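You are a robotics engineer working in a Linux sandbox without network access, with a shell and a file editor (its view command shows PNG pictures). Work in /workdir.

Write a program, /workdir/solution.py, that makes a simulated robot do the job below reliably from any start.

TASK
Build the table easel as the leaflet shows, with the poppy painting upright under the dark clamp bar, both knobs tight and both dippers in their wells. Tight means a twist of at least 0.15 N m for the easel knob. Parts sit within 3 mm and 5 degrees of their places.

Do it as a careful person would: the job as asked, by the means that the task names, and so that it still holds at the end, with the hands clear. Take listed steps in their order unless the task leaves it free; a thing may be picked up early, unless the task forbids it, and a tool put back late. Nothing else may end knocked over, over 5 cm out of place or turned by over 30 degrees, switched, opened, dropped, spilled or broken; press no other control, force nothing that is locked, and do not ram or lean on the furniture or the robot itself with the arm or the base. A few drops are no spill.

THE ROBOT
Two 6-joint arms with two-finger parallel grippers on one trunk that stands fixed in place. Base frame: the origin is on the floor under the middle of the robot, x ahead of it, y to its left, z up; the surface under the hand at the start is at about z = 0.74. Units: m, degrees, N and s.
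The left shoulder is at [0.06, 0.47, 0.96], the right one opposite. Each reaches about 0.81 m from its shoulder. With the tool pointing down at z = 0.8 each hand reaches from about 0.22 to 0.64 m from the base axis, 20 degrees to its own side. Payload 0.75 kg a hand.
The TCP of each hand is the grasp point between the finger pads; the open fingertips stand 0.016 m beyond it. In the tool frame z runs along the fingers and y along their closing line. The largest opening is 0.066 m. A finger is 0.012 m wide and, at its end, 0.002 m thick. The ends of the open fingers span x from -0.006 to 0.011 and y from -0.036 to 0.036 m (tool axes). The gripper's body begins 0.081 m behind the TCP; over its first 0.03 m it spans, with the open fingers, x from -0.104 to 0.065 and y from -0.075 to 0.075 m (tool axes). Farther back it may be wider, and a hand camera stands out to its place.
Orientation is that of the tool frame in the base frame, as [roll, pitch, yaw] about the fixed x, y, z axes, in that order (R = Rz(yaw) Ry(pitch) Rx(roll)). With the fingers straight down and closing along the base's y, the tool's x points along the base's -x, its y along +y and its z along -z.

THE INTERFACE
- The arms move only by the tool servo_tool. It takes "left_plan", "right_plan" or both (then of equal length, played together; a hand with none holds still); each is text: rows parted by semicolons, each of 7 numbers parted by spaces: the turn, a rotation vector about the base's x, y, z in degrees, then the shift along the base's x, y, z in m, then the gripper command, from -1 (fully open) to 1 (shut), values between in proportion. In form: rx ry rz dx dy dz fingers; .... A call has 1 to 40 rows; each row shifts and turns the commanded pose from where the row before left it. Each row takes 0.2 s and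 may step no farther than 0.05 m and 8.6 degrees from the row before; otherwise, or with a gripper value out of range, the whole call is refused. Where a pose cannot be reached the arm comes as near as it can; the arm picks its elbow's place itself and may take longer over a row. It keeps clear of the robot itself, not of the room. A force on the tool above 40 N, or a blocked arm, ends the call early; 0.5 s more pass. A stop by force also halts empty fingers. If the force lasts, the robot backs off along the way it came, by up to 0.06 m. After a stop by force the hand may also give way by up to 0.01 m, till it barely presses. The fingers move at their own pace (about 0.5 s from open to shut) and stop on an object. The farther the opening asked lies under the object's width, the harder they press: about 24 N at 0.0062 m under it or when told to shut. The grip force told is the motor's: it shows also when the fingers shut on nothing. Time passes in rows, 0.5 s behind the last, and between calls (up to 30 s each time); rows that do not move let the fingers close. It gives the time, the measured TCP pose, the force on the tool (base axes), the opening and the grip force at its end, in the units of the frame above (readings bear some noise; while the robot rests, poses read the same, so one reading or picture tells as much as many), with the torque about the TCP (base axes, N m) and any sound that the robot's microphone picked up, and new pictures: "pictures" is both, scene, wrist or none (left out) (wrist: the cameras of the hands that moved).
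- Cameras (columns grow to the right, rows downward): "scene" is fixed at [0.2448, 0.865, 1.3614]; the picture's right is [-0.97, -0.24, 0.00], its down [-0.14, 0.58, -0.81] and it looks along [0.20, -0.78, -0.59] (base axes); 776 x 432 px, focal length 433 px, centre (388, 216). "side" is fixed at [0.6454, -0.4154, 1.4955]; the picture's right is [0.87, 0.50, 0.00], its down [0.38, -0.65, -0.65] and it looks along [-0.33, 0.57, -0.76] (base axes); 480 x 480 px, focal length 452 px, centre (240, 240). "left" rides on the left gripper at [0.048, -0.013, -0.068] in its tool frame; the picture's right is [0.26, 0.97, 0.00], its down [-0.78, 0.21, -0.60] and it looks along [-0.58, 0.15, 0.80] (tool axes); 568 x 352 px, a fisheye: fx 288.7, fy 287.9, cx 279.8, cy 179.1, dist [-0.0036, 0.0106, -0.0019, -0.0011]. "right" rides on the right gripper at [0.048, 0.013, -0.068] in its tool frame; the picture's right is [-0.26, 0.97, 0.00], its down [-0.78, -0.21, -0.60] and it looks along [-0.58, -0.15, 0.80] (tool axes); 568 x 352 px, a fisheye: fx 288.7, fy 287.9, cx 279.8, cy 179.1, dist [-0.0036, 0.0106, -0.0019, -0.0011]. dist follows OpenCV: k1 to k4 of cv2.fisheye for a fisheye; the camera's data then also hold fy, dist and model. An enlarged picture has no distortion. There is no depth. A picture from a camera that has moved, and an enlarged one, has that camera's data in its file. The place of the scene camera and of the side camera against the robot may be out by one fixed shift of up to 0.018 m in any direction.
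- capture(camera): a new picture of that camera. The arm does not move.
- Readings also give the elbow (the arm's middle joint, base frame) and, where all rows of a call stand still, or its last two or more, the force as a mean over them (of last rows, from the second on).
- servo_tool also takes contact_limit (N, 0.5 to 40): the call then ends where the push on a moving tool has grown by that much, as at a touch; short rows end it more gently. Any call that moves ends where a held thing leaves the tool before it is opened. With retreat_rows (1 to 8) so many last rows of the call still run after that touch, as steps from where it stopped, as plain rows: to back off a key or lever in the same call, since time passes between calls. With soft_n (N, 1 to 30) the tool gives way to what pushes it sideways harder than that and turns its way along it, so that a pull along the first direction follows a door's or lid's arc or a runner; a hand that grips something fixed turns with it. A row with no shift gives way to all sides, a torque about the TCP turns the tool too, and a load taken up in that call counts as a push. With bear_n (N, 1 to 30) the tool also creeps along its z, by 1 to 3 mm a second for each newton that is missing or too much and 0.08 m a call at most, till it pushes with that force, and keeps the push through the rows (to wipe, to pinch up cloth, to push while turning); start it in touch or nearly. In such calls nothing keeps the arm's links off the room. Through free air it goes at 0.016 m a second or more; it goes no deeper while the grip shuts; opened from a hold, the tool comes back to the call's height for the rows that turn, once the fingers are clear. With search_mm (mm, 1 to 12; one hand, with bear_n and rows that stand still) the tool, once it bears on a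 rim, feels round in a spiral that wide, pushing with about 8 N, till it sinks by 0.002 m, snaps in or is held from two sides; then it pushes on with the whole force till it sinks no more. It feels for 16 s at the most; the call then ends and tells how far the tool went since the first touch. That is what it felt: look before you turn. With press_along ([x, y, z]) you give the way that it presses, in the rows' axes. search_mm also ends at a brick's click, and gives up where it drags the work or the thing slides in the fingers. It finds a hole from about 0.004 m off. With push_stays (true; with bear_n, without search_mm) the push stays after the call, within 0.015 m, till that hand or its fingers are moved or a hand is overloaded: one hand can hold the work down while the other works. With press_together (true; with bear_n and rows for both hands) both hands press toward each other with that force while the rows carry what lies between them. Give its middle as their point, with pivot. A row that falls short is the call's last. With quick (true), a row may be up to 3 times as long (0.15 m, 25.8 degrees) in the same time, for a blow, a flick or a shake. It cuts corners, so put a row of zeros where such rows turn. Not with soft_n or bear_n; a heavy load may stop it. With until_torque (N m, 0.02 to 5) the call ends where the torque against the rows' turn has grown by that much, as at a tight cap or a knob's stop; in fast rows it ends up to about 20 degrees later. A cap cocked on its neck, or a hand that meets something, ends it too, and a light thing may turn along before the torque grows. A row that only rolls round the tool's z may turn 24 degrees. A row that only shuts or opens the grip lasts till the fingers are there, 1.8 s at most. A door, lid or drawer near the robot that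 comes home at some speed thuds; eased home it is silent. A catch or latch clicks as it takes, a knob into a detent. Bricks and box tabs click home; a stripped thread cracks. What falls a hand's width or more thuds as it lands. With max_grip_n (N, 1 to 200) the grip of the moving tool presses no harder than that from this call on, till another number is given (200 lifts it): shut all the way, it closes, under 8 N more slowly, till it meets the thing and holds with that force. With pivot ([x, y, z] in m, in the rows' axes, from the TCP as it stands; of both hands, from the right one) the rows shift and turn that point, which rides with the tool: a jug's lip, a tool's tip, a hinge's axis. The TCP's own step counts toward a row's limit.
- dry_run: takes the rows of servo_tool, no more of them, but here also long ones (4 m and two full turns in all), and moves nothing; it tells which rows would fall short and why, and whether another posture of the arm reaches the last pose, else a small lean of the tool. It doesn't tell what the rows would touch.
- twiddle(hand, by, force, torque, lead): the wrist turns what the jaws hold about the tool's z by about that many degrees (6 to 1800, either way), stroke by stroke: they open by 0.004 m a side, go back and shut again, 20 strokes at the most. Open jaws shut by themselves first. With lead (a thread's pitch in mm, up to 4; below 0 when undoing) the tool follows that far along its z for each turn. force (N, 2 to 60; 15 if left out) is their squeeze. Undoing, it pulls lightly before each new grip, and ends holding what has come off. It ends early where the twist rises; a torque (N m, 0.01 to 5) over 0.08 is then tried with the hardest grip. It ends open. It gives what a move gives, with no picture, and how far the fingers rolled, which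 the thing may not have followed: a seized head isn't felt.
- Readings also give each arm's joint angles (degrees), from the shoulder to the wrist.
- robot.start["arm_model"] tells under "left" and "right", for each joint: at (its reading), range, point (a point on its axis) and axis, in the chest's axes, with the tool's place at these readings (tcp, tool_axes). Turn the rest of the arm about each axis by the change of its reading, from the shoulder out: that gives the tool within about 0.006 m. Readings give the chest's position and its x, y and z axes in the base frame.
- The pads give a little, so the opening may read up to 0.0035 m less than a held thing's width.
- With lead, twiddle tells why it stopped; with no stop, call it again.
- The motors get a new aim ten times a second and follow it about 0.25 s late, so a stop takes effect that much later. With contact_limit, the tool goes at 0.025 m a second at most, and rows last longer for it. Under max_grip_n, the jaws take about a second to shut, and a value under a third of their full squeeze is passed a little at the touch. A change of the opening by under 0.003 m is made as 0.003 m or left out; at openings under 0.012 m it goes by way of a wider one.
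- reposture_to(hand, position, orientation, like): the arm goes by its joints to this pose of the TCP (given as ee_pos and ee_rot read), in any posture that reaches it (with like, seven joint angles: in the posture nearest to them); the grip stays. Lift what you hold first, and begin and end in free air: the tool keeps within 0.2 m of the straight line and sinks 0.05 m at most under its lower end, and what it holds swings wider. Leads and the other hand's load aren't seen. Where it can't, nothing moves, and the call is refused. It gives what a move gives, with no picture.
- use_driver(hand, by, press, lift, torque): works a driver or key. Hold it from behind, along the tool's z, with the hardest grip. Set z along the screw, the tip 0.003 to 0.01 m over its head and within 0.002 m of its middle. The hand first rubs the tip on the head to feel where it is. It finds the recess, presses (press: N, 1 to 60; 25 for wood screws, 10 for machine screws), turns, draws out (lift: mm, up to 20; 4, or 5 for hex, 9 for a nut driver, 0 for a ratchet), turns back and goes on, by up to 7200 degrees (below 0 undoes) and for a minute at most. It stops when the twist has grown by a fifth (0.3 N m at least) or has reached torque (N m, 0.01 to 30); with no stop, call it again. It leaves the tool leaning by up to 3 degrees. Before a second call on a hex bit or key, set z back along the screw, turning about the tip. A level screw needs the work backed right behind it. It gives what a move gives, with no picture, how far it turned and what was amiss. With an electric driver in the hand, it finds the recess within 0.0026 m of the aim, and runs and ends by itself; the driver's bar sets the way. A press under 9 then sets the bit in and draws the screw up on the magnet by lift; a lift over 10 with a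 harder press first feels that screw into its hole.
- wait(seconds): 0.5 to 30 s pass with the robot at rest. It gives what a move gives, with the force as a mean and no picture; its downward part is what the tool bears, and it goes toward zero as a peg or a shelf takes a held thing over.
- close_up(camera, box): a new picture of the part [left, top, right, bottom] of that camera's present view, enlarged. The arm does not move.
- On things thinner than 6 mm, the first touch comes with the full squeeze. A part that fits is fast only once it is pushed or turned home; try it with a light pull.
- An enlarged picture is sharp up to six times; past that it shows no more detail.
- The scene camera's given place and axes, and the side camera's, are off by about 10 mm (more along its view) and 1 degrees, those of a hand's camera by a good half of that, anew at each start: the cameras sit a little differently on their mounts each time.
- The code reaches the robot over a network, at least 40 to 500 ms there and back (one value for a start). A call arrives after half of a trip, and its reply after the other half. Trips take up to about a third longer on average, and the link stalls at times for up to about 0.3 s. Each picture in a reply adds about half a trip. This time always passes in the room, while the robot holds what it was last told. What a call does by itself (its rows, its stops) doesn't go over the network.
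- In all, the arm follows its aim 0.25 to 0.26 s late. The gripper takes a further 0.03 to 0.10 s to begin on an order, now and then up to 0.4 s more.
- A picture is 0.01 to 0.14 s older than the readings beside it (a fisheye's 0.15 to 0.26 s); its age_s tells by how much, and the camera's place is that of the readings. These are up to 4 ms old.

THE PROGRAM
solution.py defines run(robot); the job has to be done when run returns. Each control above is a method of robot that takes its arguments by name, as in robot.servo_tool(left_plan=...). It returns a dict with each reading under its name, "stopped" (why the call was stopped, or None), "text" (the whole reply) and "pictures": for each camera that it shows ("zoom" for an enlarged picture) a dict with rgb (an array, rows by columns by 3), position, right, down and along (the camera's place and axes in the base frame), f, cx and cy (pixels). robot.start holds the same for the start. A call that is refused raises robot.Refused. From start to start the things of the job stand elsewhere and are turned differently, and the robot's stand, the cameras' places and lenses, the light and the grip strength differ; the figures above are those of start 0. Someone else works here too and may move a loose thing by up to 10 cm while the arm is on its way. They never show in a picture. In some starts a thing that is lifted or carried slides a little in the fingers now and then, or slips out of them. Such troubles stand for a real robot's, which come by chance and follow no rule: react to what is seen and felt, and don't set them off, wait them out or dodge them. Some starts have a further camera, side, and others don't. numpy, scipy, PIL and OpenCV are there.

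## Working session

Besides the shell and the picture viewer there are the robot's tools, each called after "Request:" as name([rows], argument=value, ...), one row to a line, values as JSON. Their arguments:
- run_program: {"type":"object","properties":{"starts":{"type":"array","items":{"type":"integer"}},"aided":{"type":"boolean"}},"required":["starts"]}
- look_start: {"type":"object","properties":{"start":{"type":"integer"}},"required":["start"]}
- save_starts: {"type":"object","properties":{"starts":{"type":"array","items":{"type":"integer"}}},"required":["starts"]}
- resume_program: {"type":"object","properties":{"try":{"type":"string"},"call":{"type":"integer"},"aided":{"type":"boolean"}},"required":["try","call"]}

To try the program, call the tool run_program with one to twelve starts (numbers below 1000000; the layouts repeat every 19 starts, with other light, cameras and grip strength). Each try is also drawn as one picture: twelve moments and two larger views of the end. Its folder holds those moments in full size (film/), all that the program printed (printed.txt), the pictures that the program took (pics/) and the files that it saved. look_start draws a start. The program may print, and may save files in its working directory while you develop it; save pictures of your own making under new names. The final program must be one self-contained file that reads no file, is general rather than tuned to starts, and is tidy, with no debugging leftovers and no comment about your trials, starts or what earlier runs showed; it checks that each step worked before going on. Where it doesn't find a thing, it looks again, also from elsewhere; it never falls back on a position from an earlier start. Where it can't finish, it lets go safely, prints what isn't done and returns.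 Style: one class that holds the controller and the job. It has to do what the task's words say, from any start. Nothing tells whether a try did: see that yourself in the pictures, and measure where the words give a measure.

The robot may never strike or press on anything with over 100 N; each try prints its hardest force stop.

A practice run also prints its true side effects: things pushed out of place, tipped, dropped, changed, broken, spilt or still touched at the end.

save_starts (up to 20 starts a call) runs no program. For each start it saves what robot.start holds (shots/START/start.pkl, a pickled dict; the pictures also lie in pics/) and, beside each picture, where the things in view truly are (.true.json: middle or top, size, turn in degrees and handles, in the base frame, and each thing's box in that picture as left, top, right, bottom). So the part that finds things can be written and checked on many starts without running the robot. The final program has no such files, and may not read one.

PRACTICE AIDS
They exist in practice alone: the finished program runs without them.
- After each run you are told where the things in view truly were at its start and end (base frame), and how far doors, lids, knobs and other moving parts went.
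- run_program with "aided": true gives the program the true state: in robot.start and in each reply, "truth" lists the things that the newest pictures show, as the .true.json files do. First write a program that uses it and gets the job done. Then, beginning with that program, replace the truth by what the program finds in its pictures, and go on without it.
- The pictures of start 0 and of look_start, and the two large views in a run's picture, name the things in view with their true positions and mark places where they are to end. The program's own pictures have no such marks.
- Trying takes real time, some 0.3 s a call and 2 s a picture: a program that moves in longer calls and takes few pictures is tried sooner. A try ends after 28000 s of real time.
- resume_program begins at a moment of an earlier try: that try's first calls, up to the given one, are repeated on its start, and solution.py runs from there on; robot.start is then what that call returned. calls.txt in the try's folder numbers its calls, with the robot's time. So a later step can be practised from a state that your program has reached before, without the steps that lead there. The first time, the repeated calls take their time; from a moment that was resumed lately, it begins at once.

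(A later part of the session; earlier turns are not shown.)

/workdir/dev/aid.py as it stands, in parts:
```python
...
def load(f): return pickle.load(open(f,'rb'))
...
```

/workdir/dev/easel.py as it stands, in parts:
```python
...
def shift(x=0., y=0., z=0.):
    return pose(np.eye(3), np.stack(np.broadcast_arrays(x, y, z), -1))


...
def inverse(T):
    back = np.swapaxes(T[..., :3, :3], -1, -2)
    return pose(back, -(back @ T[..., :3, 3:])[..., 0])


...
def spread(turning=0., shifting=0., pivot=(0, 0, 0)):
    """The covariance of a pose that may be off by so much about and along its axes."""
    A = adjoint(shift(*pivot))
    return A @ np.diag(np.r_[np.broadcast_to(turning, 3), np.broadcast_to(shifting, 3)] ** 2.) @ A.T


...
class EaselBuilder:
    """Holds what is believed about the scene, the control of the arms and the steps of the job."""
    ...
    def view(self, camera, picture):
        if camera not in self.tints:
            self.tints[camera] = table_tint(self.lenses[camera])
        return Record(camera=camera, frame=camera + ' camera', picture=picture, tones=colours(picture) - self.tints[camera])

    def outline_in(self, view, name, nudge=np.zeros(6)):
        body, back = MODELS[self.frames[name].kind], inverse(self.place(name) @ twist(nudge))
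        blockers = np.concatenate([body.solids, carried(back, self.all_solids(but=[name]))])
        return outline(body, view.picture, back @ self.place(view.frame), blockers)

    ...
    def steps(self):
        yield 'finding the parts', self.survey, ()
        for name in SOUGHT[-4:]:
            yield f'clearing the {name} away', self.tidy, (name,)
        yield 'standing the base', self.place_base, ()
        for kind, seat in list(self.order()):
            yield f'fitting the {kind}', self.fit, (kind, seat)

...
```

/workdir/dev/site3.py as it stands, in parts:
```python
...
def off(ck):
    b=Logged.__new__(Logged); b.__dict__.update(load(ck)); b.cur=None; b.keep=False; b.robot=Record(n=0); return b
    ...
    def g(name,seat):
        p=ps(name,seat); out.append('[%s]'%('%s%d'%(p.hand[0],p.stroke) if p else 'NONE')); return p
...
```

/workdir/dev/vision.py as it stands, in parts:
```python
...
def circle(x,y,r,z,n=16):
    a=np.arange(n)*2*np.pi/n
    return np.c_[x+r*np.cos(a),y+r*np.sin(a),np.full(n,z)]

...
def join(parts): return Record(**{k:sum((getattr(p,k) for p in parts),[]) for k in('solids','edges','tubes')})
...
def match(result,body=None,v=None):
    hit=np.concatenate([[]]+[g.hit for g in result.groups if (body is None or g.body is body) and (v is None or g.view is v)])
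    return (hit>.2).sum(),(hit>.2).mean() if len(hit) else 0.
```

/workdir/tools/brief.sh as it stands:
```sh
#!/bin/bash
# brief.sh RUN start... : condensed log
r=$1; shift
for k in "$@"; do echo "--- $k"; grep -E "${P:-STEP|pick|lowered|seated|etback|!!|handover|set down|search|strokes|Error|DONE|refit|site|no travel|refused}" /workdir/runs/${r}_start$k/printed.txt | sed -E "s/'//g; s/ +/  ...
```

View /workdir/view/a.png

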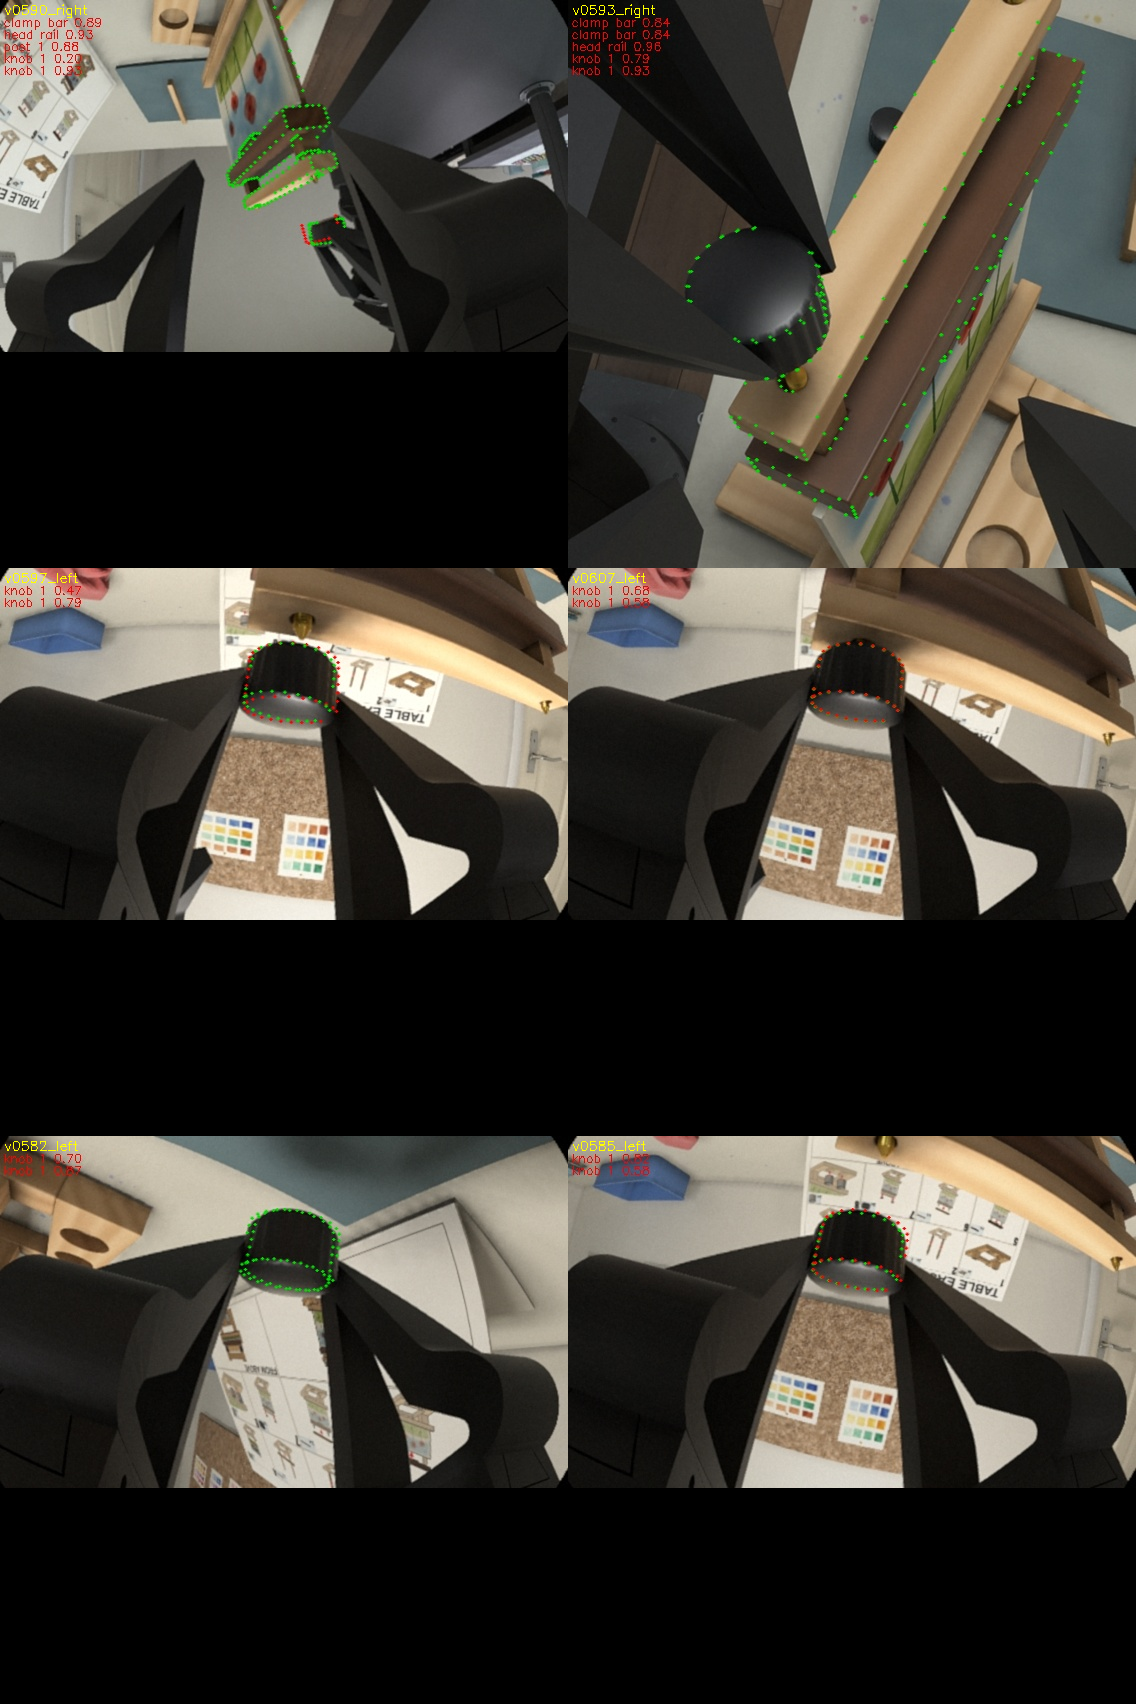

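```bash
cd /workdir; for k in 0 1 2 3 5 11 15; do N=200 P='STEP (6|7|8|9|1[0-9])|lowered|etback|!!|refit|no travel|refused|seated False' tools/brief.sh 027 $k | sed -E 's/fitting the //; s/\[[0-9]+\] STEP/S/' | awk '{ if ($1=="S") printf "\n%s", $0; else printf " | %s", $0 }' | cut -c1-420; echo; done
```

```text
 | --- 0 | Setback: the base is not where it was seen
S 6 post | [167] lowered [ 0. -1.1 -0. 3. 0.8 0.7] [-0.1, 1.6, 9.3]
S 7 post | [230] lowered [ 1.3 -0.4 -0.2 2.1 5.9 8.4] [0.6, 2.5, 14.9]
S 8 ledge | [306] lowered [ 0.8 -0.7 -0.2 1.2 0.8 0.8] [-5.8, 6.9, 13.8]
S 9 painting | [357] lowered [-0. 1.2 0. -1.9 -0.1 2.3] [1.9, -0.5, 8.2]
S 10 clamp bar | [429] lowered [ 0.3 -1.1 0.4 0.4 1.1 0. ] [3.1, -0.1, 11.6]
S 11 head rail | [481] lowered [ 0.6 -1.1 0. 0.3 1.4 0.8] [6.3, -2.7, 17.7]
S 12 knob | [555] lowered [ 0.4 -0.9 -0.2 0. 0.5 6.4] [4.7, -6.5, 3.3]
S 13 knob | [746] lowered [ 0.4 -0.9 -0. 1.1 1.5 6.5] [6.8, -2.1, 18.6]
S 14 dipper | [899] lowered [ 0. -0.1 0.3 0.8 0.8 -1.4] [-0.7, 0.3, 14.0]
S 15 dipper | [945] lowered [ 0.6 0.7 -0.2 -2.4 1.9 1.4] [-1.4, -6.3, 8.9]

 | --- 1
S 6 post | [127] lowered [ 0.1 -0.5 -0.1 2.3 -1. -0.3] [-6.6, 7.9, 7.5]
S 7 post | [179] lowered [-0.5 -0.4 0. 1.2 -1.6 0.7] [-4.4, 8.8, 12.0]
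S 8 ledge | [254] lowered [ 0.1 -0.9 -0.2 1.3 -0.9 1.2] [-12.2, 14.2, 16.2]
S 9 painting | [336] lowered [-0.9 -0.5 -0.3 2.8 -4.5 -0.2] [-0.3, 0.6, 13.8] | [355] seated False [ 4.4 -1.4 -2.3 3.1 5.8 4.2] | [355] refit painting | Setback: the painting did not sit right | [417] lowered [-0.9 -0.3 -0.1 1. -4.1 -0.2] [-2.2, 1.6, 9.0]
S 10 clamp bar | [489] lowered [-1.1 -0.8 -0.1 1.3 -2.2 0. ] [-1.0, 0.5, 10.1]
S 11 head rail | [535] lowered [-1.2 -0.6 -0.4 0.9 -1.8 0.8] [-0.7, 1.9, 12.7]
S 12 knob | Setback: the knob 2 is not where it was seen | [618] lowered [-0.9 -0.4 -0. 1.3 -0.9 7.2] [-3.2, 2.4, 11.2]
S 13 knob | [770] lowered [-0.9 -0. 0.3 -0.8 -2.7 6.4] [1.8, 0.6, 16.8] |  !! call 771 servo_tool stopped in row 25 (left hand): the arm was blocked (hand on the other arm); the commanded pose is now the measured one [] |  !! call 773 servo_tool stopped in row 8 (left hand): the arm was blocked (hand on the other arm); the commanded pose is now the measured one []
S 14 dipper | [929] lowered [ 0.1 0.1 0.1 -0.3 1.8 18.9] [2.8, 4.5, -3.5] | Setback: the dipper 1 could not be lined up | [974] lowered [-0.2 0.2 -0.1 0.2 0. 22.4] [7.7, 8.3, -5.5] | Setback: the dipper 1 caught on its way down | [1013] lowered [ 0.2 -0.5 0. 1.9 -0.2 -0.2] [-0.4, -3.5, 8.7]
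S 15 dipper | Setback: the dipper 2 and its place could not be seen together | [1081] lowered [ 0.2 0.6 -0.4 -1. -0. 23. ] [6.4, 6.8, -3.9] | Setback: the dipper 2 caught on its way down | [1123] lowered [ 0.3 -0.2 0.1 0.7 0.5 -0.3] [-6.9, -9.7, 9.3]

 | --- 2
S 6 post | [146] lowered [-0.6 -0. 0.2 1. -1.6 0. ] [-9.6, 2.9, 8.5]
S 7 post | [209] lowered [-0.9 0.2 0.1 0.8 -2.7 -0.8] [-8.5, 6.2, 13.5]
S 8 ledge | [288] lowered [-0.6 -0.6 0.4 2.7 0.3 1.3] [-7.3, 7.9, 12.7]
S 9 painting |  !! call 308 servo_tool stopped in row 8 (right hand): the force on the tool passed its limit at 40 N  | [361] lowered [-0.6 -0.5 -0.3 1.9 -3.4 0. ] [-2.1, 1.5, 16.8]
S 10 clamp bar | Setback: the clamp bar is not where it was seen | [476] lowered [-0.7 -0.8 -0.2 1.8 -0.5 1.1] [0.1, 1.0, 7.4]
S 11 head rail | [524] lowered [-0.8 -1.2 -0.1 1.1 -1.3 0.4] [5.4, -1.6, 17.3]
S 12 knob | [588] lowered [-0.6 -0.9 -0.4 1.8 -1.7 5.8] [1.2, 2.2, 5.6]
S 13 knob | [791] lowered [-0.3 -1.1 0.1 0.5 -1. 6.5] [-3.5, 3.8, 1.0]
S 14 dipper | [954] lowered [ 0.6 0. -0.5 -0.1 0.9 0.1] [-7.6, -7.4, 6.2]
S 15 dipper | [1001] lowered [ 0.4 -0.4 -0. 0.6 1.1 0.9] [-4.0, -7.3, 5.3] | [1020] seated False [-0.4 0.4 0.1 0.5 0.5 -3.8] | [1020] refit dipper 1 | Setback: the dipper 1 did not sit right

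 | --- 3 | Setback: there is no place to stand the knob 2 | [170] no travel left [ 40. 54. 57. -27. 50. -123.] [ 38. 44. 76. 19. 33. 145.] [21. 26.] | Setback: the left arm found no clear way
S 6 post | [247] lowered [ 0.3 -0.4 -0.5 1. -1.3 -0.8] [-4.0, 5.5, 8.2]
S 7 post | [314] lowered [ 0.2 0.3 -0.3 -1.6 0.5 -5.4] [-2.1, 9.3, 2.7]
S 8 ledge | [398] lowered [-1.1 -0. -0.2 -0.2 0.5 1. ] [-5.3, 8.3, 5.0]
S 9 painting | [487] lowered [-1. -0.3 -0.2 1.2 -4.2 0.3] [0.1, -2.0, 13.8]
S 10 clamp bar | [564] lowered [-1.1 -0.1 0.3 1.3 0.2 1. ] [-2.1, 6.1, 2.0]
S 11 head rail | [611] lowered [-0.7 -0.6 -0.3 2. -1.1 0.6] [2.2, -3.1, 15.2]
S 12 knob | [654] lowered [-0.6 -0. -0.3 1.2 -2.1 5.1] [5.8, -6.7, 7.2]
S 13 knob | [823] lowered [-1.1 0.1 -0.3 0.6 -4.5 5. ] [3.1, -5.4, 4.3]
S 14 dipper | [991] lowered [ 0. -0.3 0.1 1. 0.9 0.2] [-12.5, -13.2, 7.7]
S 15 dipper | Setback: the dipper 1 is not where it was seen | [1078] lowered [ 0.1 -0.3 -0.2 -0.3 0. 6.7] [-4.5, -4.2, 13.5] | [1097] seated False [ 2.1 -9.8 0. -0.9 -0.9 2. ] | [1097] refit dipper 1 | [1116] glide refused right [ 0. 0. 0. -2.16 8.28 49.26] | Setback: the dipper 1 did not sit right

 | --- 5
S 6 post | [168] lowered [ 0.1 -0.6 -0. 2.3 -0.3 -1.1] [-4.8, 7.7, 7.7]
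S 7 post | [231] lowered [-1.3 0.3 0.1 1.4 -4.8 6.3] [-8.5, 10.3, 12.2]
S 8 ledge | [307] lowered [ 0.1 -0.4 -0.6 0.8 -1.1 0.9] [-5.3, 9.3, 7.7]
S 9 painting | [329] no travel right [ 1. 55. 51. 53. 72. 76.] [ 80. 20. 98. -60. 22. -111.] [-2. 30.] | Setback: the right arm found no clear way | [403] lowered [-0.6 -0.6 0.1 1.6 -2.4 -0.2] [3.6, -2.3, 12.9]
S 10 clamp bar | [476] lowered [-0.8 -0.8 -0.3 0.7 -3. -0.3] [0.4, -2.8, 13.2]
S 11 head rail | [523] lowered [-0.5 -0.6 0. 2. -2. -0.2] [4.4, -3.3, 13.7]
S 12 knob | [576] lowered [-0.1 -0.5 -0. 1. 0.1 4.1] [2.9, -4.1, 7.5] |  !! call 578 servo_tool None [heard: thud] | Setback: the knob 2 is not where it was seen | [672] lowered [-0.1 -0.3 0.1 1. -1.1 5.5] [7.1, -7.3, 5.1]
S 13 knob | [929] lowered [-0. -0.3 0.2 -0.2 -0.4 5.3] [2.5, -1.6, 12.4] |  !! call 932 servo_tool stopped in row 9 (left hand): the arm was blocked (hand on the other arm); the commanded pose is now the measured one []
S 14 dipper | [1082] lowered [-0.1 0. 0.1 0.2 -0.2 -0.1] [-3.0, -4.1, 14.4]
S 15 dipper | [1133] lowered [ 0.1 -0. -0.2 -0.4 0.9 0.6] [-6.0, -7.2, 10.8]

 | --- 11
S 6 post | [117] lowered [-0.1 -0.6 0.2 1.3 1.1 -0.8] [2.0, 0.3, 8.7]
S 7 post | [167] lowered [ 0.3 -0.8 0.3 2.5 1.9 -2.4] [1.1, 0.0, 8.3]
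S 8 ledge | [238] lowered [ 0.7 -0.8 -0.3 1.8 0.7 1.3] [-0.7, 3.1, 11.0]
S 9 painting | [288] lowered [ 0.2 1.3 -0.5 -6.8 2.9 2.8] [5.0, 2.9, 12.5] | [307] seated False [-0.3 0.1 0. -4.7 1. 0.5] | [307] refit painting | Setback: the painting did not sit right | [370] lowered [ 0.8 -1.2 0.2 4.8 1.7 4.5] [1.2, -2.8, 18.2]
S 10 clamp bar | [427] lowered [ 0.6 1.3 0.1 -0.2 0.6 1.1] [6.3, 7.0, 9.6]
S 11 head rail | [483] lowered [ 1.2 -1.1 0.2 2.4 0.6 1.5] [4.8, -1.6, 12.6]
S 12 knob | [533] lowered [ 1.6 -0.3 -0.1 -2.1 1.2 7.5] [2.2, -0.8, 11.6]
S 13 knob | Setback: the knob 2 is not where it was seen | [787] lowered [ 1.1 0.1 -0. -1.4 1.7 5.4] [2.7, -1.1, 10.9]
S 14 dipper | [945] lowered [ 0.1 -0.3 0. 1.3 0.7 -1.4] [-3.8, 4.1, 13.2]
S 15 dipper | [989] lowered [ 0. 0.2 0.2 -1.7 0.2 -0.2] [-2.6, -7.2, 8.7]

 | --- 15 |  !! call 97 servo_tool stopped in row 5 (right hand): the force on the tool passed its limit at 40 N 
S 6 post | [149] lowered [ 0.3 0.5 0.2 -1.5 -0.3 -0. ] [-6.9, 6.6, 8.3]
S 7 post | [197] lowered [ 0.1 0.4 0.2 -1. -1.2 -0.6] [-7.8, 6.4, 9.8]
S 8 ledge | [273] lowered [ 0. 0.4 0.4 -1.4 -1.4 1.2] [-11.1, 8.0, 10.2]
S 9 painting | [351] lowered [-0.3 0.5 0.1 -1.4 -2.5 -0.2] [-0.8, 1.9, 10.5]
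S 10 clamp bar | Setback: the clamp bar is not where it was seen | [448] lowered [-0.1 -0.5 -0.1 -2.8 -0.6 1.2] [-2.7, -0.9, -1.3]
S 11 head rail | [504] lowered [-0.4 0.4 -0.4 -0.3 0.2 -0.8] [0.6, 1.0, 5.2]
S 12 knob | [549] lowered [-1.7 0.2 -0.6 -1.6 -2.8 7.5] [-2.7, -0.1, 12.8]
S 13 knob | [753] no travel right [ 67. 44. 60. 113. 34. 59.] [ 80. 18. 109. -138. 44. -33.] [30. 30.] | Setback: the right arm found no clear way | [766] no travel right [ 67. 44. 59. 113. 34. 59.] [ 78. 46. 57. -112. 27. -66.] [30. 30.] | Setback: the right arm found no clear way | [820] lowered [-0.1 0.5 -0.1 -0.8 -1. 6.1] [1.4, -4.0, 14.4]
S 14 dipper | [973] lowered [-0.3 -0.6 0.3 3.9 0.1 -0.1] [4.3, 5.7, 2.4]
S 15 dipper | [1017] lowered [ 0.1 -0.8 -0.1 3.1 -0.2 0.7] [-13.6, -9.7, 9.2]
```

```bash
cd /workdir; ls runs/027_start7/pics | sed -n '1,6p'; ls runs/027_start7/pics | wc -l; ls runs/027_start7/pics | grep -E '^(57|58|59|60)'; cat dev/site3.py | head -20; awk '/STEP 12/,/strokes/' runs/027_start5/printed.txt | head -40 | cut -c1-150; du -sh runs; df -h /workdir | tail -1
```

```text
000_left.json
000_left.png
000_right.json
000_right.png
000_scene.json
000_scene.png
474
573_left.json
573_left.png
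576_left.json
576_left.png
581_left.json
581_left.png
584_left.json
584_left.png
586_left.json
586_left.png
589_zoom.json
589_zoom.png
592_zoom.json
592_zoom.png
595_left.json
595_left.png
601_left.json
601_left.png
605_left.json
605_left.png
from logged import *
def off(ck):
    b=Logged.__new__(Logged); b.__dict__.update(load(ck)); b.cur=None; b.keep=False; b.robot=Record(n=0); return b
def detail(b,site):
    out=[]; pf=b.plan_fetch; ps=b.plan_strokes
    def f(names,seat):
        t=time.time(); p=pf(names,seat); out.append('%s %s(%.0fs)'%(names[0][:2],'%s%.1f'%(p.hand[0],p.merit) if p else 'NONE',time.time()-t)); return p
    def g(name,seat):
        p=ps(name,seat); out.append('[%s]'%('%s%d'%(p.hand[0],p.stroke) if p else 'NONE')); return p
    b.plan_fetch=f; b.plan_strokes=g; b.rehearsing=True; b.merits=[]; m=b.rehearse(site,-999); del b.plan_fetch,b.plan_strokes
    print(site[:2,3].round(),'%4.0f %.1f'%(heading(site[:3,0]),m),' '.join(out),flush=True)
if __name__=='__main__':
    b=off(sys.argv[1]); S=b.sites(); m=b.rate_sites(S); print(len(S)); tried=[]
    for i in np.argsort(-m):
        if len(tried)<int(sys.argv[2]) and all(np.linalg.norm(step_between(S[i],o))>20 for o in tried):
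            tried.append(S[i]); print('%.1f'%m[i],bool(b.plan_carrying(S[i])),end=' '); detail(b,S[i])
[530] STEP 12 fitting the knob
[530] pick knob 2 left skew 0 merit 1.29 [ 0. -0. 20.] [-0.45  0.45 -0.77]
[544]   closed [-0.07 -0.22  0.11 -1.36  0.8  -1.15] 26.4
[547]   load True [ 0.2  1.5  0.1 -4.   0.6  3.6] blur 1.0 26.4
[550]   load True [ 0.3  1.1 -0.  -3.8  0.7  3.5] blur 1.0 26.4
[552]   load True [ 0.6  4.5 -0.3 -4.1  0.8  4.9] blur 1.1 26.4
[555]   inspect False [0.76 0.73 1.97 1.1  1.08 0.71]
[558]   inspect True [2.26 1.44 4.45 0.69 2.   0.59]
[561]   inspect True [2.21 1.56 5.98 2.11 2.91 0.68]
[564]   inspect True [1.54 0.79 5.98 0.49 0.96 0.5 ]
[569]   load True [-1.   1.6  1.9 -5.4  2.3  6.1] blur 2.0 26.4
[572]       slid 5 [-0.1  0.1 -0.1 -0.3 -0.6  0.7] [2.1, -2.2, 3.6]
[574]   load True [-0.9  1.3  1.8 -5.4  2.3  6. ] blur 1.9 26.4
[575]       slid 3 [-0.1 -0.2 -0.1  0.1 -0.4  1. ] [-3.1, 3.7, 1.9]
[576]       slid 0 [-0.1 -0.5 -0.   1.   0.1  4.1] [2.9, -4.1, 7.5]
[576]   lowered [-0.1 -0.5 -0.   1.   0.1  4.1] [2.9, -4.1, 7.5]
  !! call 578 servo_tool None ['heard: thud']
[581]   strokes left 105 lean 40 -2.08 105
3.1G	runs
/dev/vda        252G  4.6G   77G   6% /
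```

```bash
cd /workdir; cat runs/027_start7/pics/581_left.json; cat > dev/k1.py <<'E'
from site3 import *
import json
from PIL import Image
def pic(f):
    d=json.load(open(f+'.json')); d['rgb']=np.array(Image.open(f+'.png').convert('RGB')); return d
if __name__=='__main__':
  ims=[]
  for run,n,op in (('027_start7',581,26.2),('027_start7',586,26.2),('027_start5',546,26.4),('027_start5',551,26.4)):
    b=off(f'/workdir/runs/{run}/ck_s11.pk'); f=sorted(glob.glob(f'/workdir/runs/{run}/pics/*_left.json'),key=lambda f:abs(int(os.path.basename(f).split('_')[0])-n))[0][:-5]
    p=pic(f); h='left'; b.frames[h+' finger+'].T=shift(y=op/2); b.frames[h+' finger-'].T=shift(y=-op/2)
    v=EaselBuilder.view(b,h,p)
    P=PARTS['knob'].poses; g=P[[0,8]]
    for gi in (1,0):
        b.add('knob 1',h,inverse(g[gi]),spread(1,1)); l=b.outline_in(v,'knob 1')
        im=cv2.resize(cv2.cvtColor((255*(p['rgb']/255.)**.6).astype(np.uint8),cv2.COLOR_RGB2BGR),None,fx=3,fy=3,interpolation=cv2.INTER_CUBIC)
        for nm,c in(('knob 1',(0,255,0)),('left finger+',(0,0,255)),('left finger-',(0,0,255))):
            for u in b.outline_in(v,nm).uv: cv2.circle(im,tuple(int(x) for x in (u*3-.5)*16),24,c,-1,cv2.LINE_AA,4)
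        if gi==int(sys.argv[1]): ims.append(im[120:620,600:1150])
  cv2.imwrite('/workdir/view/a.png',np.vstack([np.hstack(ims[:2]),np.hstack(ims[2:])]))
E
cd dev; python3 k1.py 0
```

```text
{"position": [0.3798, 0.2267, 0.8438], "right": [-0.2379, 0.9602, -0.1465], "down": [0.2003, 0.196, 0.96], "along": [0.9504, 0.199, -0.2389], "f": 288.7, "cx": 279.8, "cy": 179.1, "fy": 287.9, "dist": [-0.0036, 0.0106, -0.0019, -0.0011], "model": "fisheye", "age_s": 0.239}
```

View /workdir/view/a.png

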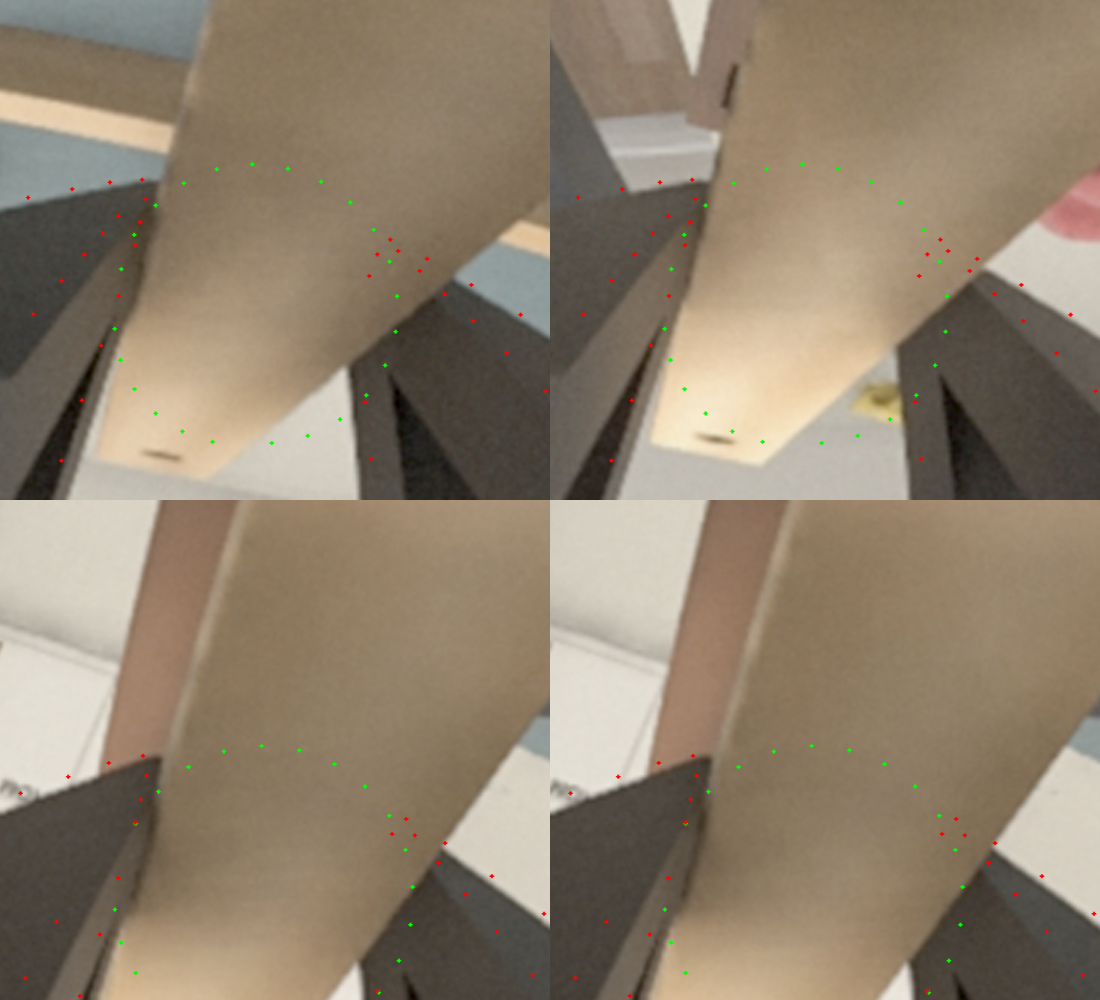

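```bash
cd /workdir; ls runs/027_start7/pics/*.png | wc -l; ls runs/027_start7/v0*.jpg | wc -l; cat > dev/k1.py <<'E'
from site3 import *
import json
from PIL import Image
def pic(run,n):
    d=f'/workdir/runs/{run}/'
    vs=sorted(glob.glob(d+'v[0-9]*.jpg')); ps=sorted((f for f in glob.glob(d+'pics/*.png') if not os.path.basename(f).startswith('000')),key=lambda f:int(os.path.basename(f).split('_')[0]))
    k=[int(os.path.basename(f)[1:5]) for f in vs].index(n); f=ps[k][:-4]
    d=json.load(open(f+'.json')); d['rgb']=np.array(Image.open(f+'.png').convert('RGB')); return d
def over(b,v,names,k=3):
    im=cv2.resize(cv2.cvtColor((255*(v.picture['rgb']/255.)**.6).astype(np.uint8),cv2.COLOR_RGB2BGR),None,fx=k,fy=k,interpolation=cv2.INTER_CUBIC)
    for nm in names:
        for u in b.outline_in(v,nm).uv: cv2.circle(im,tuple(int(x) for x in (u*k-.5)*16),24,(0,0,255) if 'finger' in nm else (0,255,0),-1,cv2.LINE_AA,4)
    return im
if __name__=='__main__':
  ims=[]
  for run,n,op,gi in (('027_start7',582,26.2,8),('027_start7',587,26.2,8),('027_start5',547,26.4,8),('027_start5',552,26.4,8)):
    b=off(f'/workdir/runs/{run}/ck_s11.pk')
    p=pic(run,n); h='left'; b.frames[h+' finger+'].T=shift(y=op/2); b.frames[h+' finger-'].T=shift(y=-op/2)
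    v=EaselBuilder.view(b,h,p)
    b.add('knob 1',h,inverse(PARTS['knob'].poses[gi]),spread(1,1)); ims.append(over(b,v,['knob 1','left finger+','left finger-'])[120:620,600:1150])
  cv2.imwrite('/workdir/view/a.png',np.vstack([np.hstack(ims[:2]),np.hstack(ims[2:])]))
E
cd dev; python3 k1.py
```

```text
237
233
```

View /workdir/view/a.png

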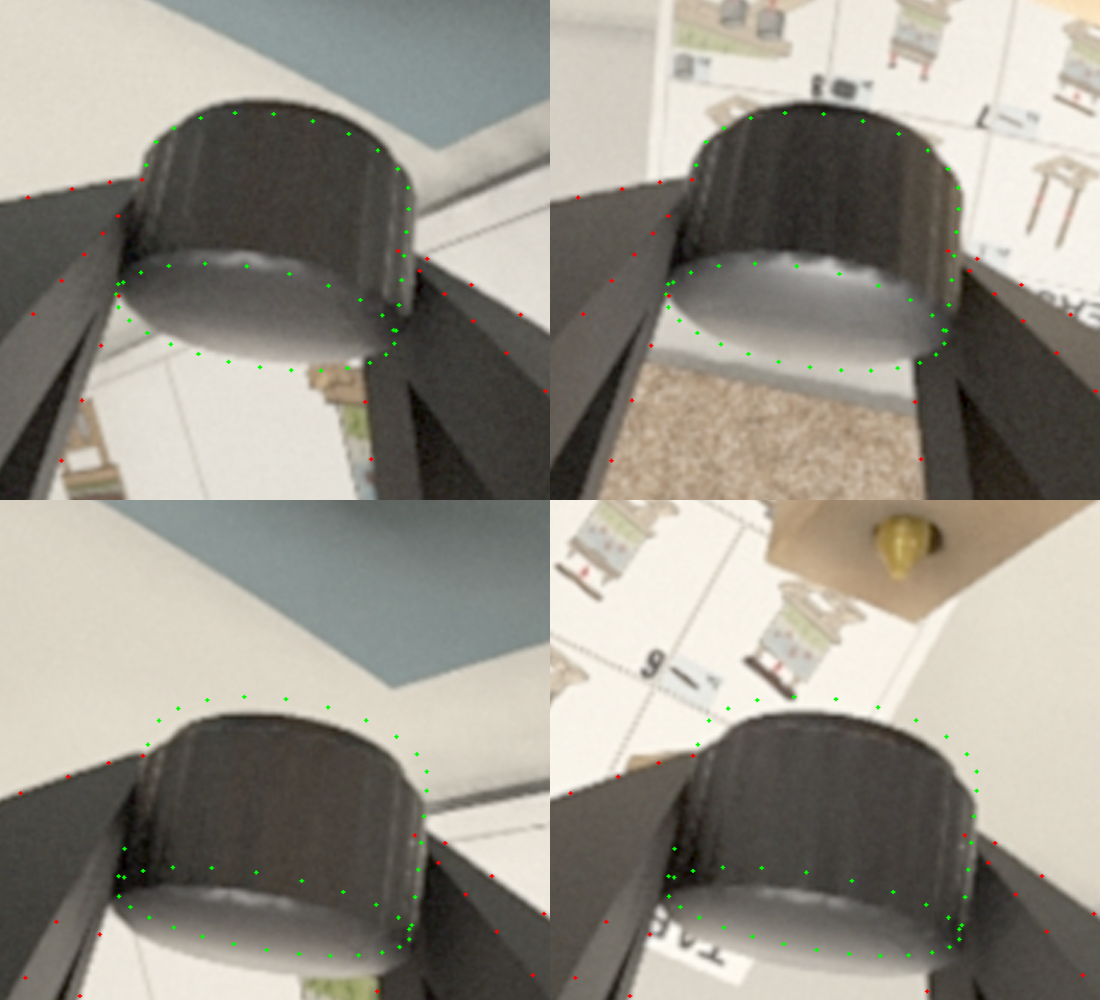

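```bash
cd /workdir; cat > dev/loads.py <<'E'
import re,sys,glob,numpy as np
from collections import defaultdict
out=defaultdict(list)
for f in sorted(glob.glob('/workdir/runs/%s_start*/printed.txt'%sys.argv[1])):
    k=f.split('start')[1].split('/')[0]; cur=None
    for l in open(f):
        m=re.match(r'\[(\d+)\] pick (\D+?)( \d)? (left|right) skew (\S+) merit \S+ \[(.*?)\] \[(.*?)\]',l)
        if m: kind=m[2]; cur=[f'{k}@{m[1]} {m[4][0]} zz={float(m[7].split()[2]):.2f}']; out[kind].append(cur)
        if 'handover' in l and cur: cur=[f'{k}@ handover']; out[kind].append(cur)
        m=re.match(r'\[(\d+)\]\s+load (\w+) \[(.*?)\]',l)
        if m and cur is not None:
            v=np.array(m[3].split(),float); cur.append(('' if m[2]=='True' else 'F')+'%.0f/%.0f,%.0f'%(v[1],v[3],v[5]))
        if 'inspect' in l and cur is not None and cur[-1]!='W': cur.append('W')
for kind in sys.argv[2:]:
    print('==',kind)
    for c in out[kind]: print(' '.join(c).replace('-0/','0/').replace('/-0','/0').replace(',-0',',0'))
E
python3 dev/loads.py 027 knob dipper post 'head rail' | cut -c1-170
```

```text
== knob
0@488 l zz=-0.64 6/-6,12 5/-6,13
0@517 l zz=-0.77 -2/0,1 2/-1,4 2/-2,4 W -5/0,1 -3/0,2 W
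0@708 l zz=-1.00 -1/1,-1 -1/1,-1 -1/1,-1 W -1/1,-1 -2/1,-1 W
1@542 l zz=-1.00
1@581 l zz=-1.00 -1/0,0 -2/0,2 -2/0,2 W -1/0,1 -2/0,2 W
1@733 l zz=-0.98 0/1,0 0/1,0 0/1,0 W 0/1,0 -1/1,0 W
11@490 l zz=-0.77 -1/0,0 -1/0,0 -1/0,0 W -2/-1,2 -1/0,0 W
11@712 l zz=-0.98
11@751 l zz=-0.94 2/0,1 -2/1,2 -2/1,2 W 2/0,1 1/0,2 W
15@54 l zz=-0.98 1/1,1 3/1,0
15@511 l zz=-0.71 1/-2,3 1/-2,3 1/-2,3 W 6/-2,0 6/-2,0 W
15@688 l zz=-0.77 2/-2,4 1/-2,4
15@716 l zz=-1.00 -2/-1,-1
15@ handover 5/-2,-1 1/-1,-1
15@ handover
15@ handover
15@ handover 1/-1,0 -1/0,-1 -2/0,-2 -2/0,-2 W 1/0,-2 1/0,-2 W
2@531 l zz=-0.77 4/-3,4 3/-3,4 -2/-6,13 W 6/0,-1 3/1,0 W
2@750 l zz=-1.00 0/0,0 -1/0,0 -1/0,0 W 8/-3,1 5/-2,1 W
3@78 l zz=-0.34 0/0,-1 0/-1,-1
3@131 l zz=-0.71 0/0,-2 0/0,-2
3@618 l zz=-0.98 -1/-1,1 -1/-1,1 -1/-1,1 W 3/-2,1 4/-2,2 W
3@777 l zz=-0.94 4/-1,0 -2/-1,2 -2/-1,2 W 0/0,1 -2/-1,2 W
5@52 l zz=-1.00 0/0,0 0/0,1
5@530 l zz=-0.77 2/-4,4 1/-4,4 4/-4,5 W 2/-5,6 1/-5,6
5@636 l zz=-0.77 -2/0,0 2/0,1 4/-1,2 W 0/0,0 2/0,2 W
5@850 l zz=-0.94 -1/0,-1
5@ handover 0/2,-2 4/1,-2
5@ handover 2/0,-1 -2/-1,1 2/-3,2 3/-3,2 W 3/-3,2 3/-2,1 W
7@55 l zz=-1.00 -2/0,1 -3/0,1
7@568 l zz=-0.77 4/0,5 4/-2,8 4/-2,8 W 4/-1,7 3/-1,7
7@680 l zz=-0.77 -1/0,0 -2/0,1 -2/0,1 W -2/0,1 -3/0,1 W
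8@54 l zz=-1.00 -2/-1,-1 -2/-1,-1
== dipper
0@860 l zz=-0.94 1/-1,-1 0/-1,-1 0/-1,-1 W 0/-1,-1 0/-1,-1 W
0@907 r zz=-0.94 0/-1,-1 0/-1,-1 0/-1,-1 W 0/-1,-1 1/-1,-1 W
1@888 r zz=-0.64 -4/-1,-2 -3/-1,-2 -2/-1,-3 W 0/-1,-1 -2/-1,-3 1/-2,0 W 2/-2,0 F2/-2,0 3/-1,-3 -1/0,-4 W 4/-2,-1 5/0,-3 W
1@1020 r zz=-0.77 -2/-2,2 -2/-1,2 -2/-1,2 W -2/-1,2 -2/-1,2 W -2/-1,2 0/-1,1 5/-2,1 5/-2,1 W 5/-2,1 5/-2,0 W
11@903 l zz=-0.94 1/1,2 1/1,2 1/1,2 W 1/1,2 1/2,2 W
11@952 r zz=-1.00 0/2,-2 1/2,-3 1/2,-3 W 0/2,-2 1/2,-3 W
15@933 r zz=-0.64 0/2,-2 0/2,-3 0/2,-3 W 9/0,0 9/0,0 W
15@980 r zz=-0.87 0/0,-1 0/-1,-1 -1/-1,-1 W 2/-1,-1 2/-1,-1 W
2@912 r zz=-0.77 -1/1,-3 -2/1,-3 -3/1,-3 W 0/0,-3 0/0,-3 W
2@961 r zz=-0.87 1/0,-4 0/0,-4 0/0,-4 W 0/0,-4 0/0,-4 W
3@54 r zz=-1.00 -1/1,2 -1/1,2
3@945 r zz=-0.87 2/1,-3 1/1,-3 0/1,-3 W 0/1,-3 0/1,-3 W
3@998 r zz=-0.98
3@1036 r zz=-0.98 -1/1,-4 -2/2,-5 -2/2,-5 W -2/2,-5 -2/2,-6 W
5@1038 r zz=-0.94 -1/0,-3 -1/0,-3 -2/0,-3 W -1/0,-3 -1/0,-3 W
5@1089 r zz=-0.98 2/0,1 0/1,-3 0/1,-3 W 0/1,-3 0/1,-3 W
== post
0@124 l zz=-0.00 0/-1,0 0/-2,1 0/-3,1 W 0/-2,1 -1/-2,1 0/-2,1 W
0@174 l zz=-0.50 0/0,1 0/0,1 0/0,1 W 0/0,1 1/-1,1 4/-2,0 W
1@81 l zz=-0.34 1/-1,1 0/-1,3 0/-2,2 W 0/-2,3 0/-2,3 0/-2,3 W
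1@134 l zz=-0.50 2/-1,1 2/-2,2 0/-2,2 W 1/-2,2 0/-3,2 0/-3,2 W
11@76 l zz=-0.17 0/-1,0 0/2,1 -1/3,2 W 0/0,1 0/0,1 -1/1,1 W
11@124 l zz=-0.50 0/0,-1 0/0,1 0/-1,1 W 0/3,1 0/3,1 0/3,1 W
15@108 l zz=-0.34 1/-1,1 2/-1,2 2/0,3 W 0/-2,2 0/-2,2 0/-2,2 W
15@156 l zz=-0.17 0/1,0 0/-4,1 0/-6,2 W 0/-1,0 0/-1,0 -1/-1,0 W
2@93 l zz=-0.17 0/0,-1 0/0,-1 0/0,0 W 0/1,-1 0/0,-1 -1/0,-1 W
2@153 l zz=-0.34 0/0,1 0/1,1 0/1,2 W 0/-1,2 0/1,2 1/1,2 W
3@194 l zz=-0.34 1/0,1 0/-2,2 0/-1,2 W 0/-1,3 0/-1,3 0/0,3 W
3@254 l zz=-0.34 0/0,-3 -2/0,1 -2/-1,1 W -1/3,1 -1/3,1 0/3,1 W
5@101 l zz=-0.17 0/0,0 0/-1,0 0/0,0 W 0/1,0 0/1,0 0/0,0 W
5@175 l zz=-0.34 0/0,-1 0/-1,1 0/0,1 W 0/0,1 0/0,0 2/0,-1 W
7@107 l zz=-0.00 1/-3,-1 0/-1,1 0/0,1 W 0/-1,1 0/0,1 0/-1,1 W 0/-1,1 0/-1,1 0/-1,1 W
7@208 l zz=-0.34 1/0,0 3/-1,1 0/0,0 W 1/-2,1 2/-2,2 2/-2,2 W
8@106 l zz=-0.34 1/0,0 1/-1,1 2/1,1 W 1/0,2 1/0,2 1/0,2 W
8@159 l zz=-0.64 0/0,0 1/-1,1 0/-2,0 W 0/-1,1 0/-1,1 0/-1,1 0/-1,0 W 0/-1,1 1/-1,1 1/-2,1 W
9@122 l zz=-0.34 1/-2,0 0/-1,0 0/-2,0 W 0/-2,0 0/-2,0 -1/-2,0 W
9@184 l zz=-0.34 1/-1,3 0/-1,3 0/-1,3 W 1/0,4 0/0,4 1/0,3 W
== head rail
0@436 l zz=-0.98 0/0,0 0/1,0 -1/2,1 W 0/0,1 0/1,0 -1/2,0 W
1@496 l zz=-0.98 0/-2,0 0/-1,3 0/-1,3 W 0/-1,3 0/-2,3 0/-2,3 W
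11@434 l zz=-0.87 0/2,-1 0/2,-1 0/2,-1 W 0/1,-1 0/1,-1 -1/2,-2 W
15@455 l zz=-0.64 0/1,-2 0/0,0 2/3,-1 W 0/1,0 2/3,-1 2/3,-1 W
2@484 l zz=-1.00 0/-1,-1 0/-1,-1 0/-2,0 W 0/-2,-1 0/-2,0 1/-3,0 W
3@571 l zz=-0.94 0/1,-1 -1/1,0 -1/1,0 W -1/0,0 -1/1,0 -1/2,-1 W
5@483 l zz=-0.94 0/1,-1 0/1,0 0/1,-1 W 0/1,-1 0/1,-1 0/1,-1 W
7@524 l zz=-0.77 0/1,-1 0/4,-1 0/6,-2 W 0/0,3 0/1,2 0/1,2 W
```

```bash
cd /workdir; python3 dev/loads.py 027 ledge painting 'clamp bar' base | cut -c1-170 | grep -v 'handover$'; grep -l 'left the tool' runs/*/printed.txt | tr '\n' ' '
```

```text
== ledge
0@237 r zz=-0.87 0/1,-1
0@ handover 0/1,-1 0/0,-1 -1/0,-1 -1/0,-1 W -1/0,-1 -1/0,-1 -1/0,-1 -1/0,-1 W
1@186 r zz=-0.94 0/-1,0
1@ handover 0/-1,0 0/-1,-1 0/-1,-1 0/-1,-1 W 0/-1,-1 0/-1,-1 1/-1,-1 0/-1,-1 W
11@174 r zz=-0.94 0/-1,-1
11@ handover 0/-1,-1 0/-1,-2 0/-2,-1 0/-2,-1 W 0/-2,-1 0/-2,-1 0/-2,-1 0/-2,-1 W
15@204 r zz=-0.87 0/1,-1
15@ handover 0/1,-1 0/0,-1 0/0,-1 0/0,-1 W 0/0,-1 0/0,-1 0/0,-1 0/0,-1 W
2@216 r zz=-0.94 0/0,-1
2@ handover 0/1,-1 0/0,0 0/0,0 3/1,0 W 2/0,0 2/0,0 0/0,0 0/0,0 W
3@321 r zz=-0.94 0/-1,-1
3@ handover 3/-2,2 5/1,1 3/1,1 3/1,1 W 0/1,0 2/1,0 3/1,0 0/1,0 W
5@238 r zz=-0.94 0/1,-1
5@ handover 0/1,-1 0/-2,-2 -1/-1,-2 0/-1,-2 W 0/-1,-2 0/-1,-2 0/-1,-2 0/-1,-2 W
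7@262 r zz=-0.98 0/-1,-1
7@ handover 0/-1,-1 0/-1,-1 1/-1,-1 1/-1,-1 W 1/-1,-1 1/-1,-1 0/-1,-1 0/-1,-1 W
8@249 r zz=-0.94 0/0,-2
8@ handover 0/0,-2 0/2,-1
9@251 r zz=-0.87 0/-2,-1
9@ handover 0/-2,2 0/0,-3 1/0,-3 1/0,-2 W 1/0,-2 1/0,-3 1/0,-2 1/0,-3 W
== painting
0@313 r zz=-0.17 0/-2,0 0/-2,0 3/-2,1 W 1/-1,0 1/-2,0 W
1@261 r zz=-0.50 -9/-4,-2
1@ handover 14/0,7 0/4,1 1/3,1 1/3,1 W 1/3,2 0/3,1 W -3/6,2 -3/6,2 W -3/6,2 -3/6,2 W
11@245 r zz=-0.87 1/1,0 0/0,-1 1/-2,0 W 1/-1,0 2/-1,0 W 0/-1,-2 0/-1,-2 W 0/-1,-2 -2/2,-6 W
15@280 r zz=-0.94 2/-6,3
15@ handover -1/-1,3 0/0,0 3/-2,-4 2/-3,-4 W 1/1,0 0/1,0 W
2@295 r zz=-0.50 -8/0,-2
2@ handover -12/-9,3 0/1,0 0/1,0 0/1,1 W 0/1,0 0/1,0 W
3@406 r zz=-0.50 F0/0,0
3@ handover 2/2,0 0/-1,0 0/-2,1 0/-2,0 W 0/-2,0 0/-2,0 W
5@314 r zz=-0.64 -2/1,-1
5@ handover -8/1,-1 0/0,-1 0/0,0 0/0,0 W 0/1,-1 0/1,-1 W
7@336 r zz=-0.94
7@381 r zz=-0.94 2/-3,2
7@ handover -4/0,7 0/0,0 0/-1,0 0/-2,0 W 0/0,0 -1/1,0 W
9@342 r zz=-0.50 0/-1,0
9@ handover 0/-1,0 -2/-3,-2 0/0,-1 0/-1,-1 W 0/-1,-1 0/0,-1 1/-1,-1 1/-1,-1 W 1/0,-1 1/0,-1 W 0/0,-1 0/0,-1 W 0/0,-1 0/0,-1 -2/0,-1 -1/0,-1 W -1/0,-1 -2/0,-1 W
== clamp bar
0@364 r zz=-0.98 -16/6,-5
0@ handover -21/7,-5 1/0,0 1/0,0 1/0,0 W 1/0,0 1/0,0 1/0,0 0/0,0 W
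1@424 r zz=-0.87 0/1,-1
1@ handover 2/1,0 0/0,0 0/0,0 0/0,0 W 0/0,1 0/0,1 -1/0,1 -1/0,1 W
11@383 r zz=-0.77 0/1,-1 0/1,-1 0/1,-1 W 0/1,-1 0/1,-1 0/1,-1 0/0,0 W
15@358 r zz=-0.87
15@397 r zz=-0.94 -1/2,-4 -1/3,-4 -1/3,-4 W -1/3,-4 -2/3,-4 -2/3,-4 -1/2,-4 W
2@368 r zz=-0.98
2@407 r zz=-0.94 -2/-2,-5
2@ handover -2/-1,-6 1/3,-2 0/3,-2 0/3,-2 W 0/3,-2 0/3,-2 0/3,-2 0/3,-2 W
3@494 r zz=-0.87 0/0,-1
3@ handover 2/0,0 0/-1,0 -3/-3,2 -3/-3,1 W -2/-2,2 -3/-2,2 -2/-2,3 -3/-2,3 W
5@410 r zz=-0.77 4/1,4
5@ handover 4/-1,6 1/-1,0 0/-1,0 0/-1,0 W 0/-1,-1 0/-1,-1 0/-1,-1 0/-1,-1 W
7@461 r zz=-0.94 0/-4,2 3/-4,3 3/-4,3 W 3/-4,3 3/-4,3 3/-4,3 4/-4,3 W
9@581 r zz=-0.87 -1/-5,10
9@ handover -1/-6,11 0/0,-1
== base
0@56 l zz=-1.00
0@96 l zz=-1.00 0/-1,-2 0/-1,-2
1@56 l zz=-1.00 1/0,-1 1/0,-1
11@52 l zz=-1.00 0/1,-1 0/1,-1
15@78 r zz=-0.87 -2/-2,-3 -9/0,-3
2@69 l zz=-1.00 0/0,-1 0/0,-1
3@154 l zz=-0.87 1/0,-1 4/-2,1
5@76 l zz=-0.98 -1/0,1 -1/0,1
7@81 l zz=-0.94 1/-2,0 3/-2,0
8@81 l zz=-1.00 1/0,1 0/0,1
9@52 l zz=-1.00
9@93 l zz=-0.98 0/0,0 0/0,0
runs/018_start11/printed.txt runs/019_start11/printed.txt runs/025_start17/printed.txt runs/025_start9/printed.txt runs/027_start7/printed.txt 
```

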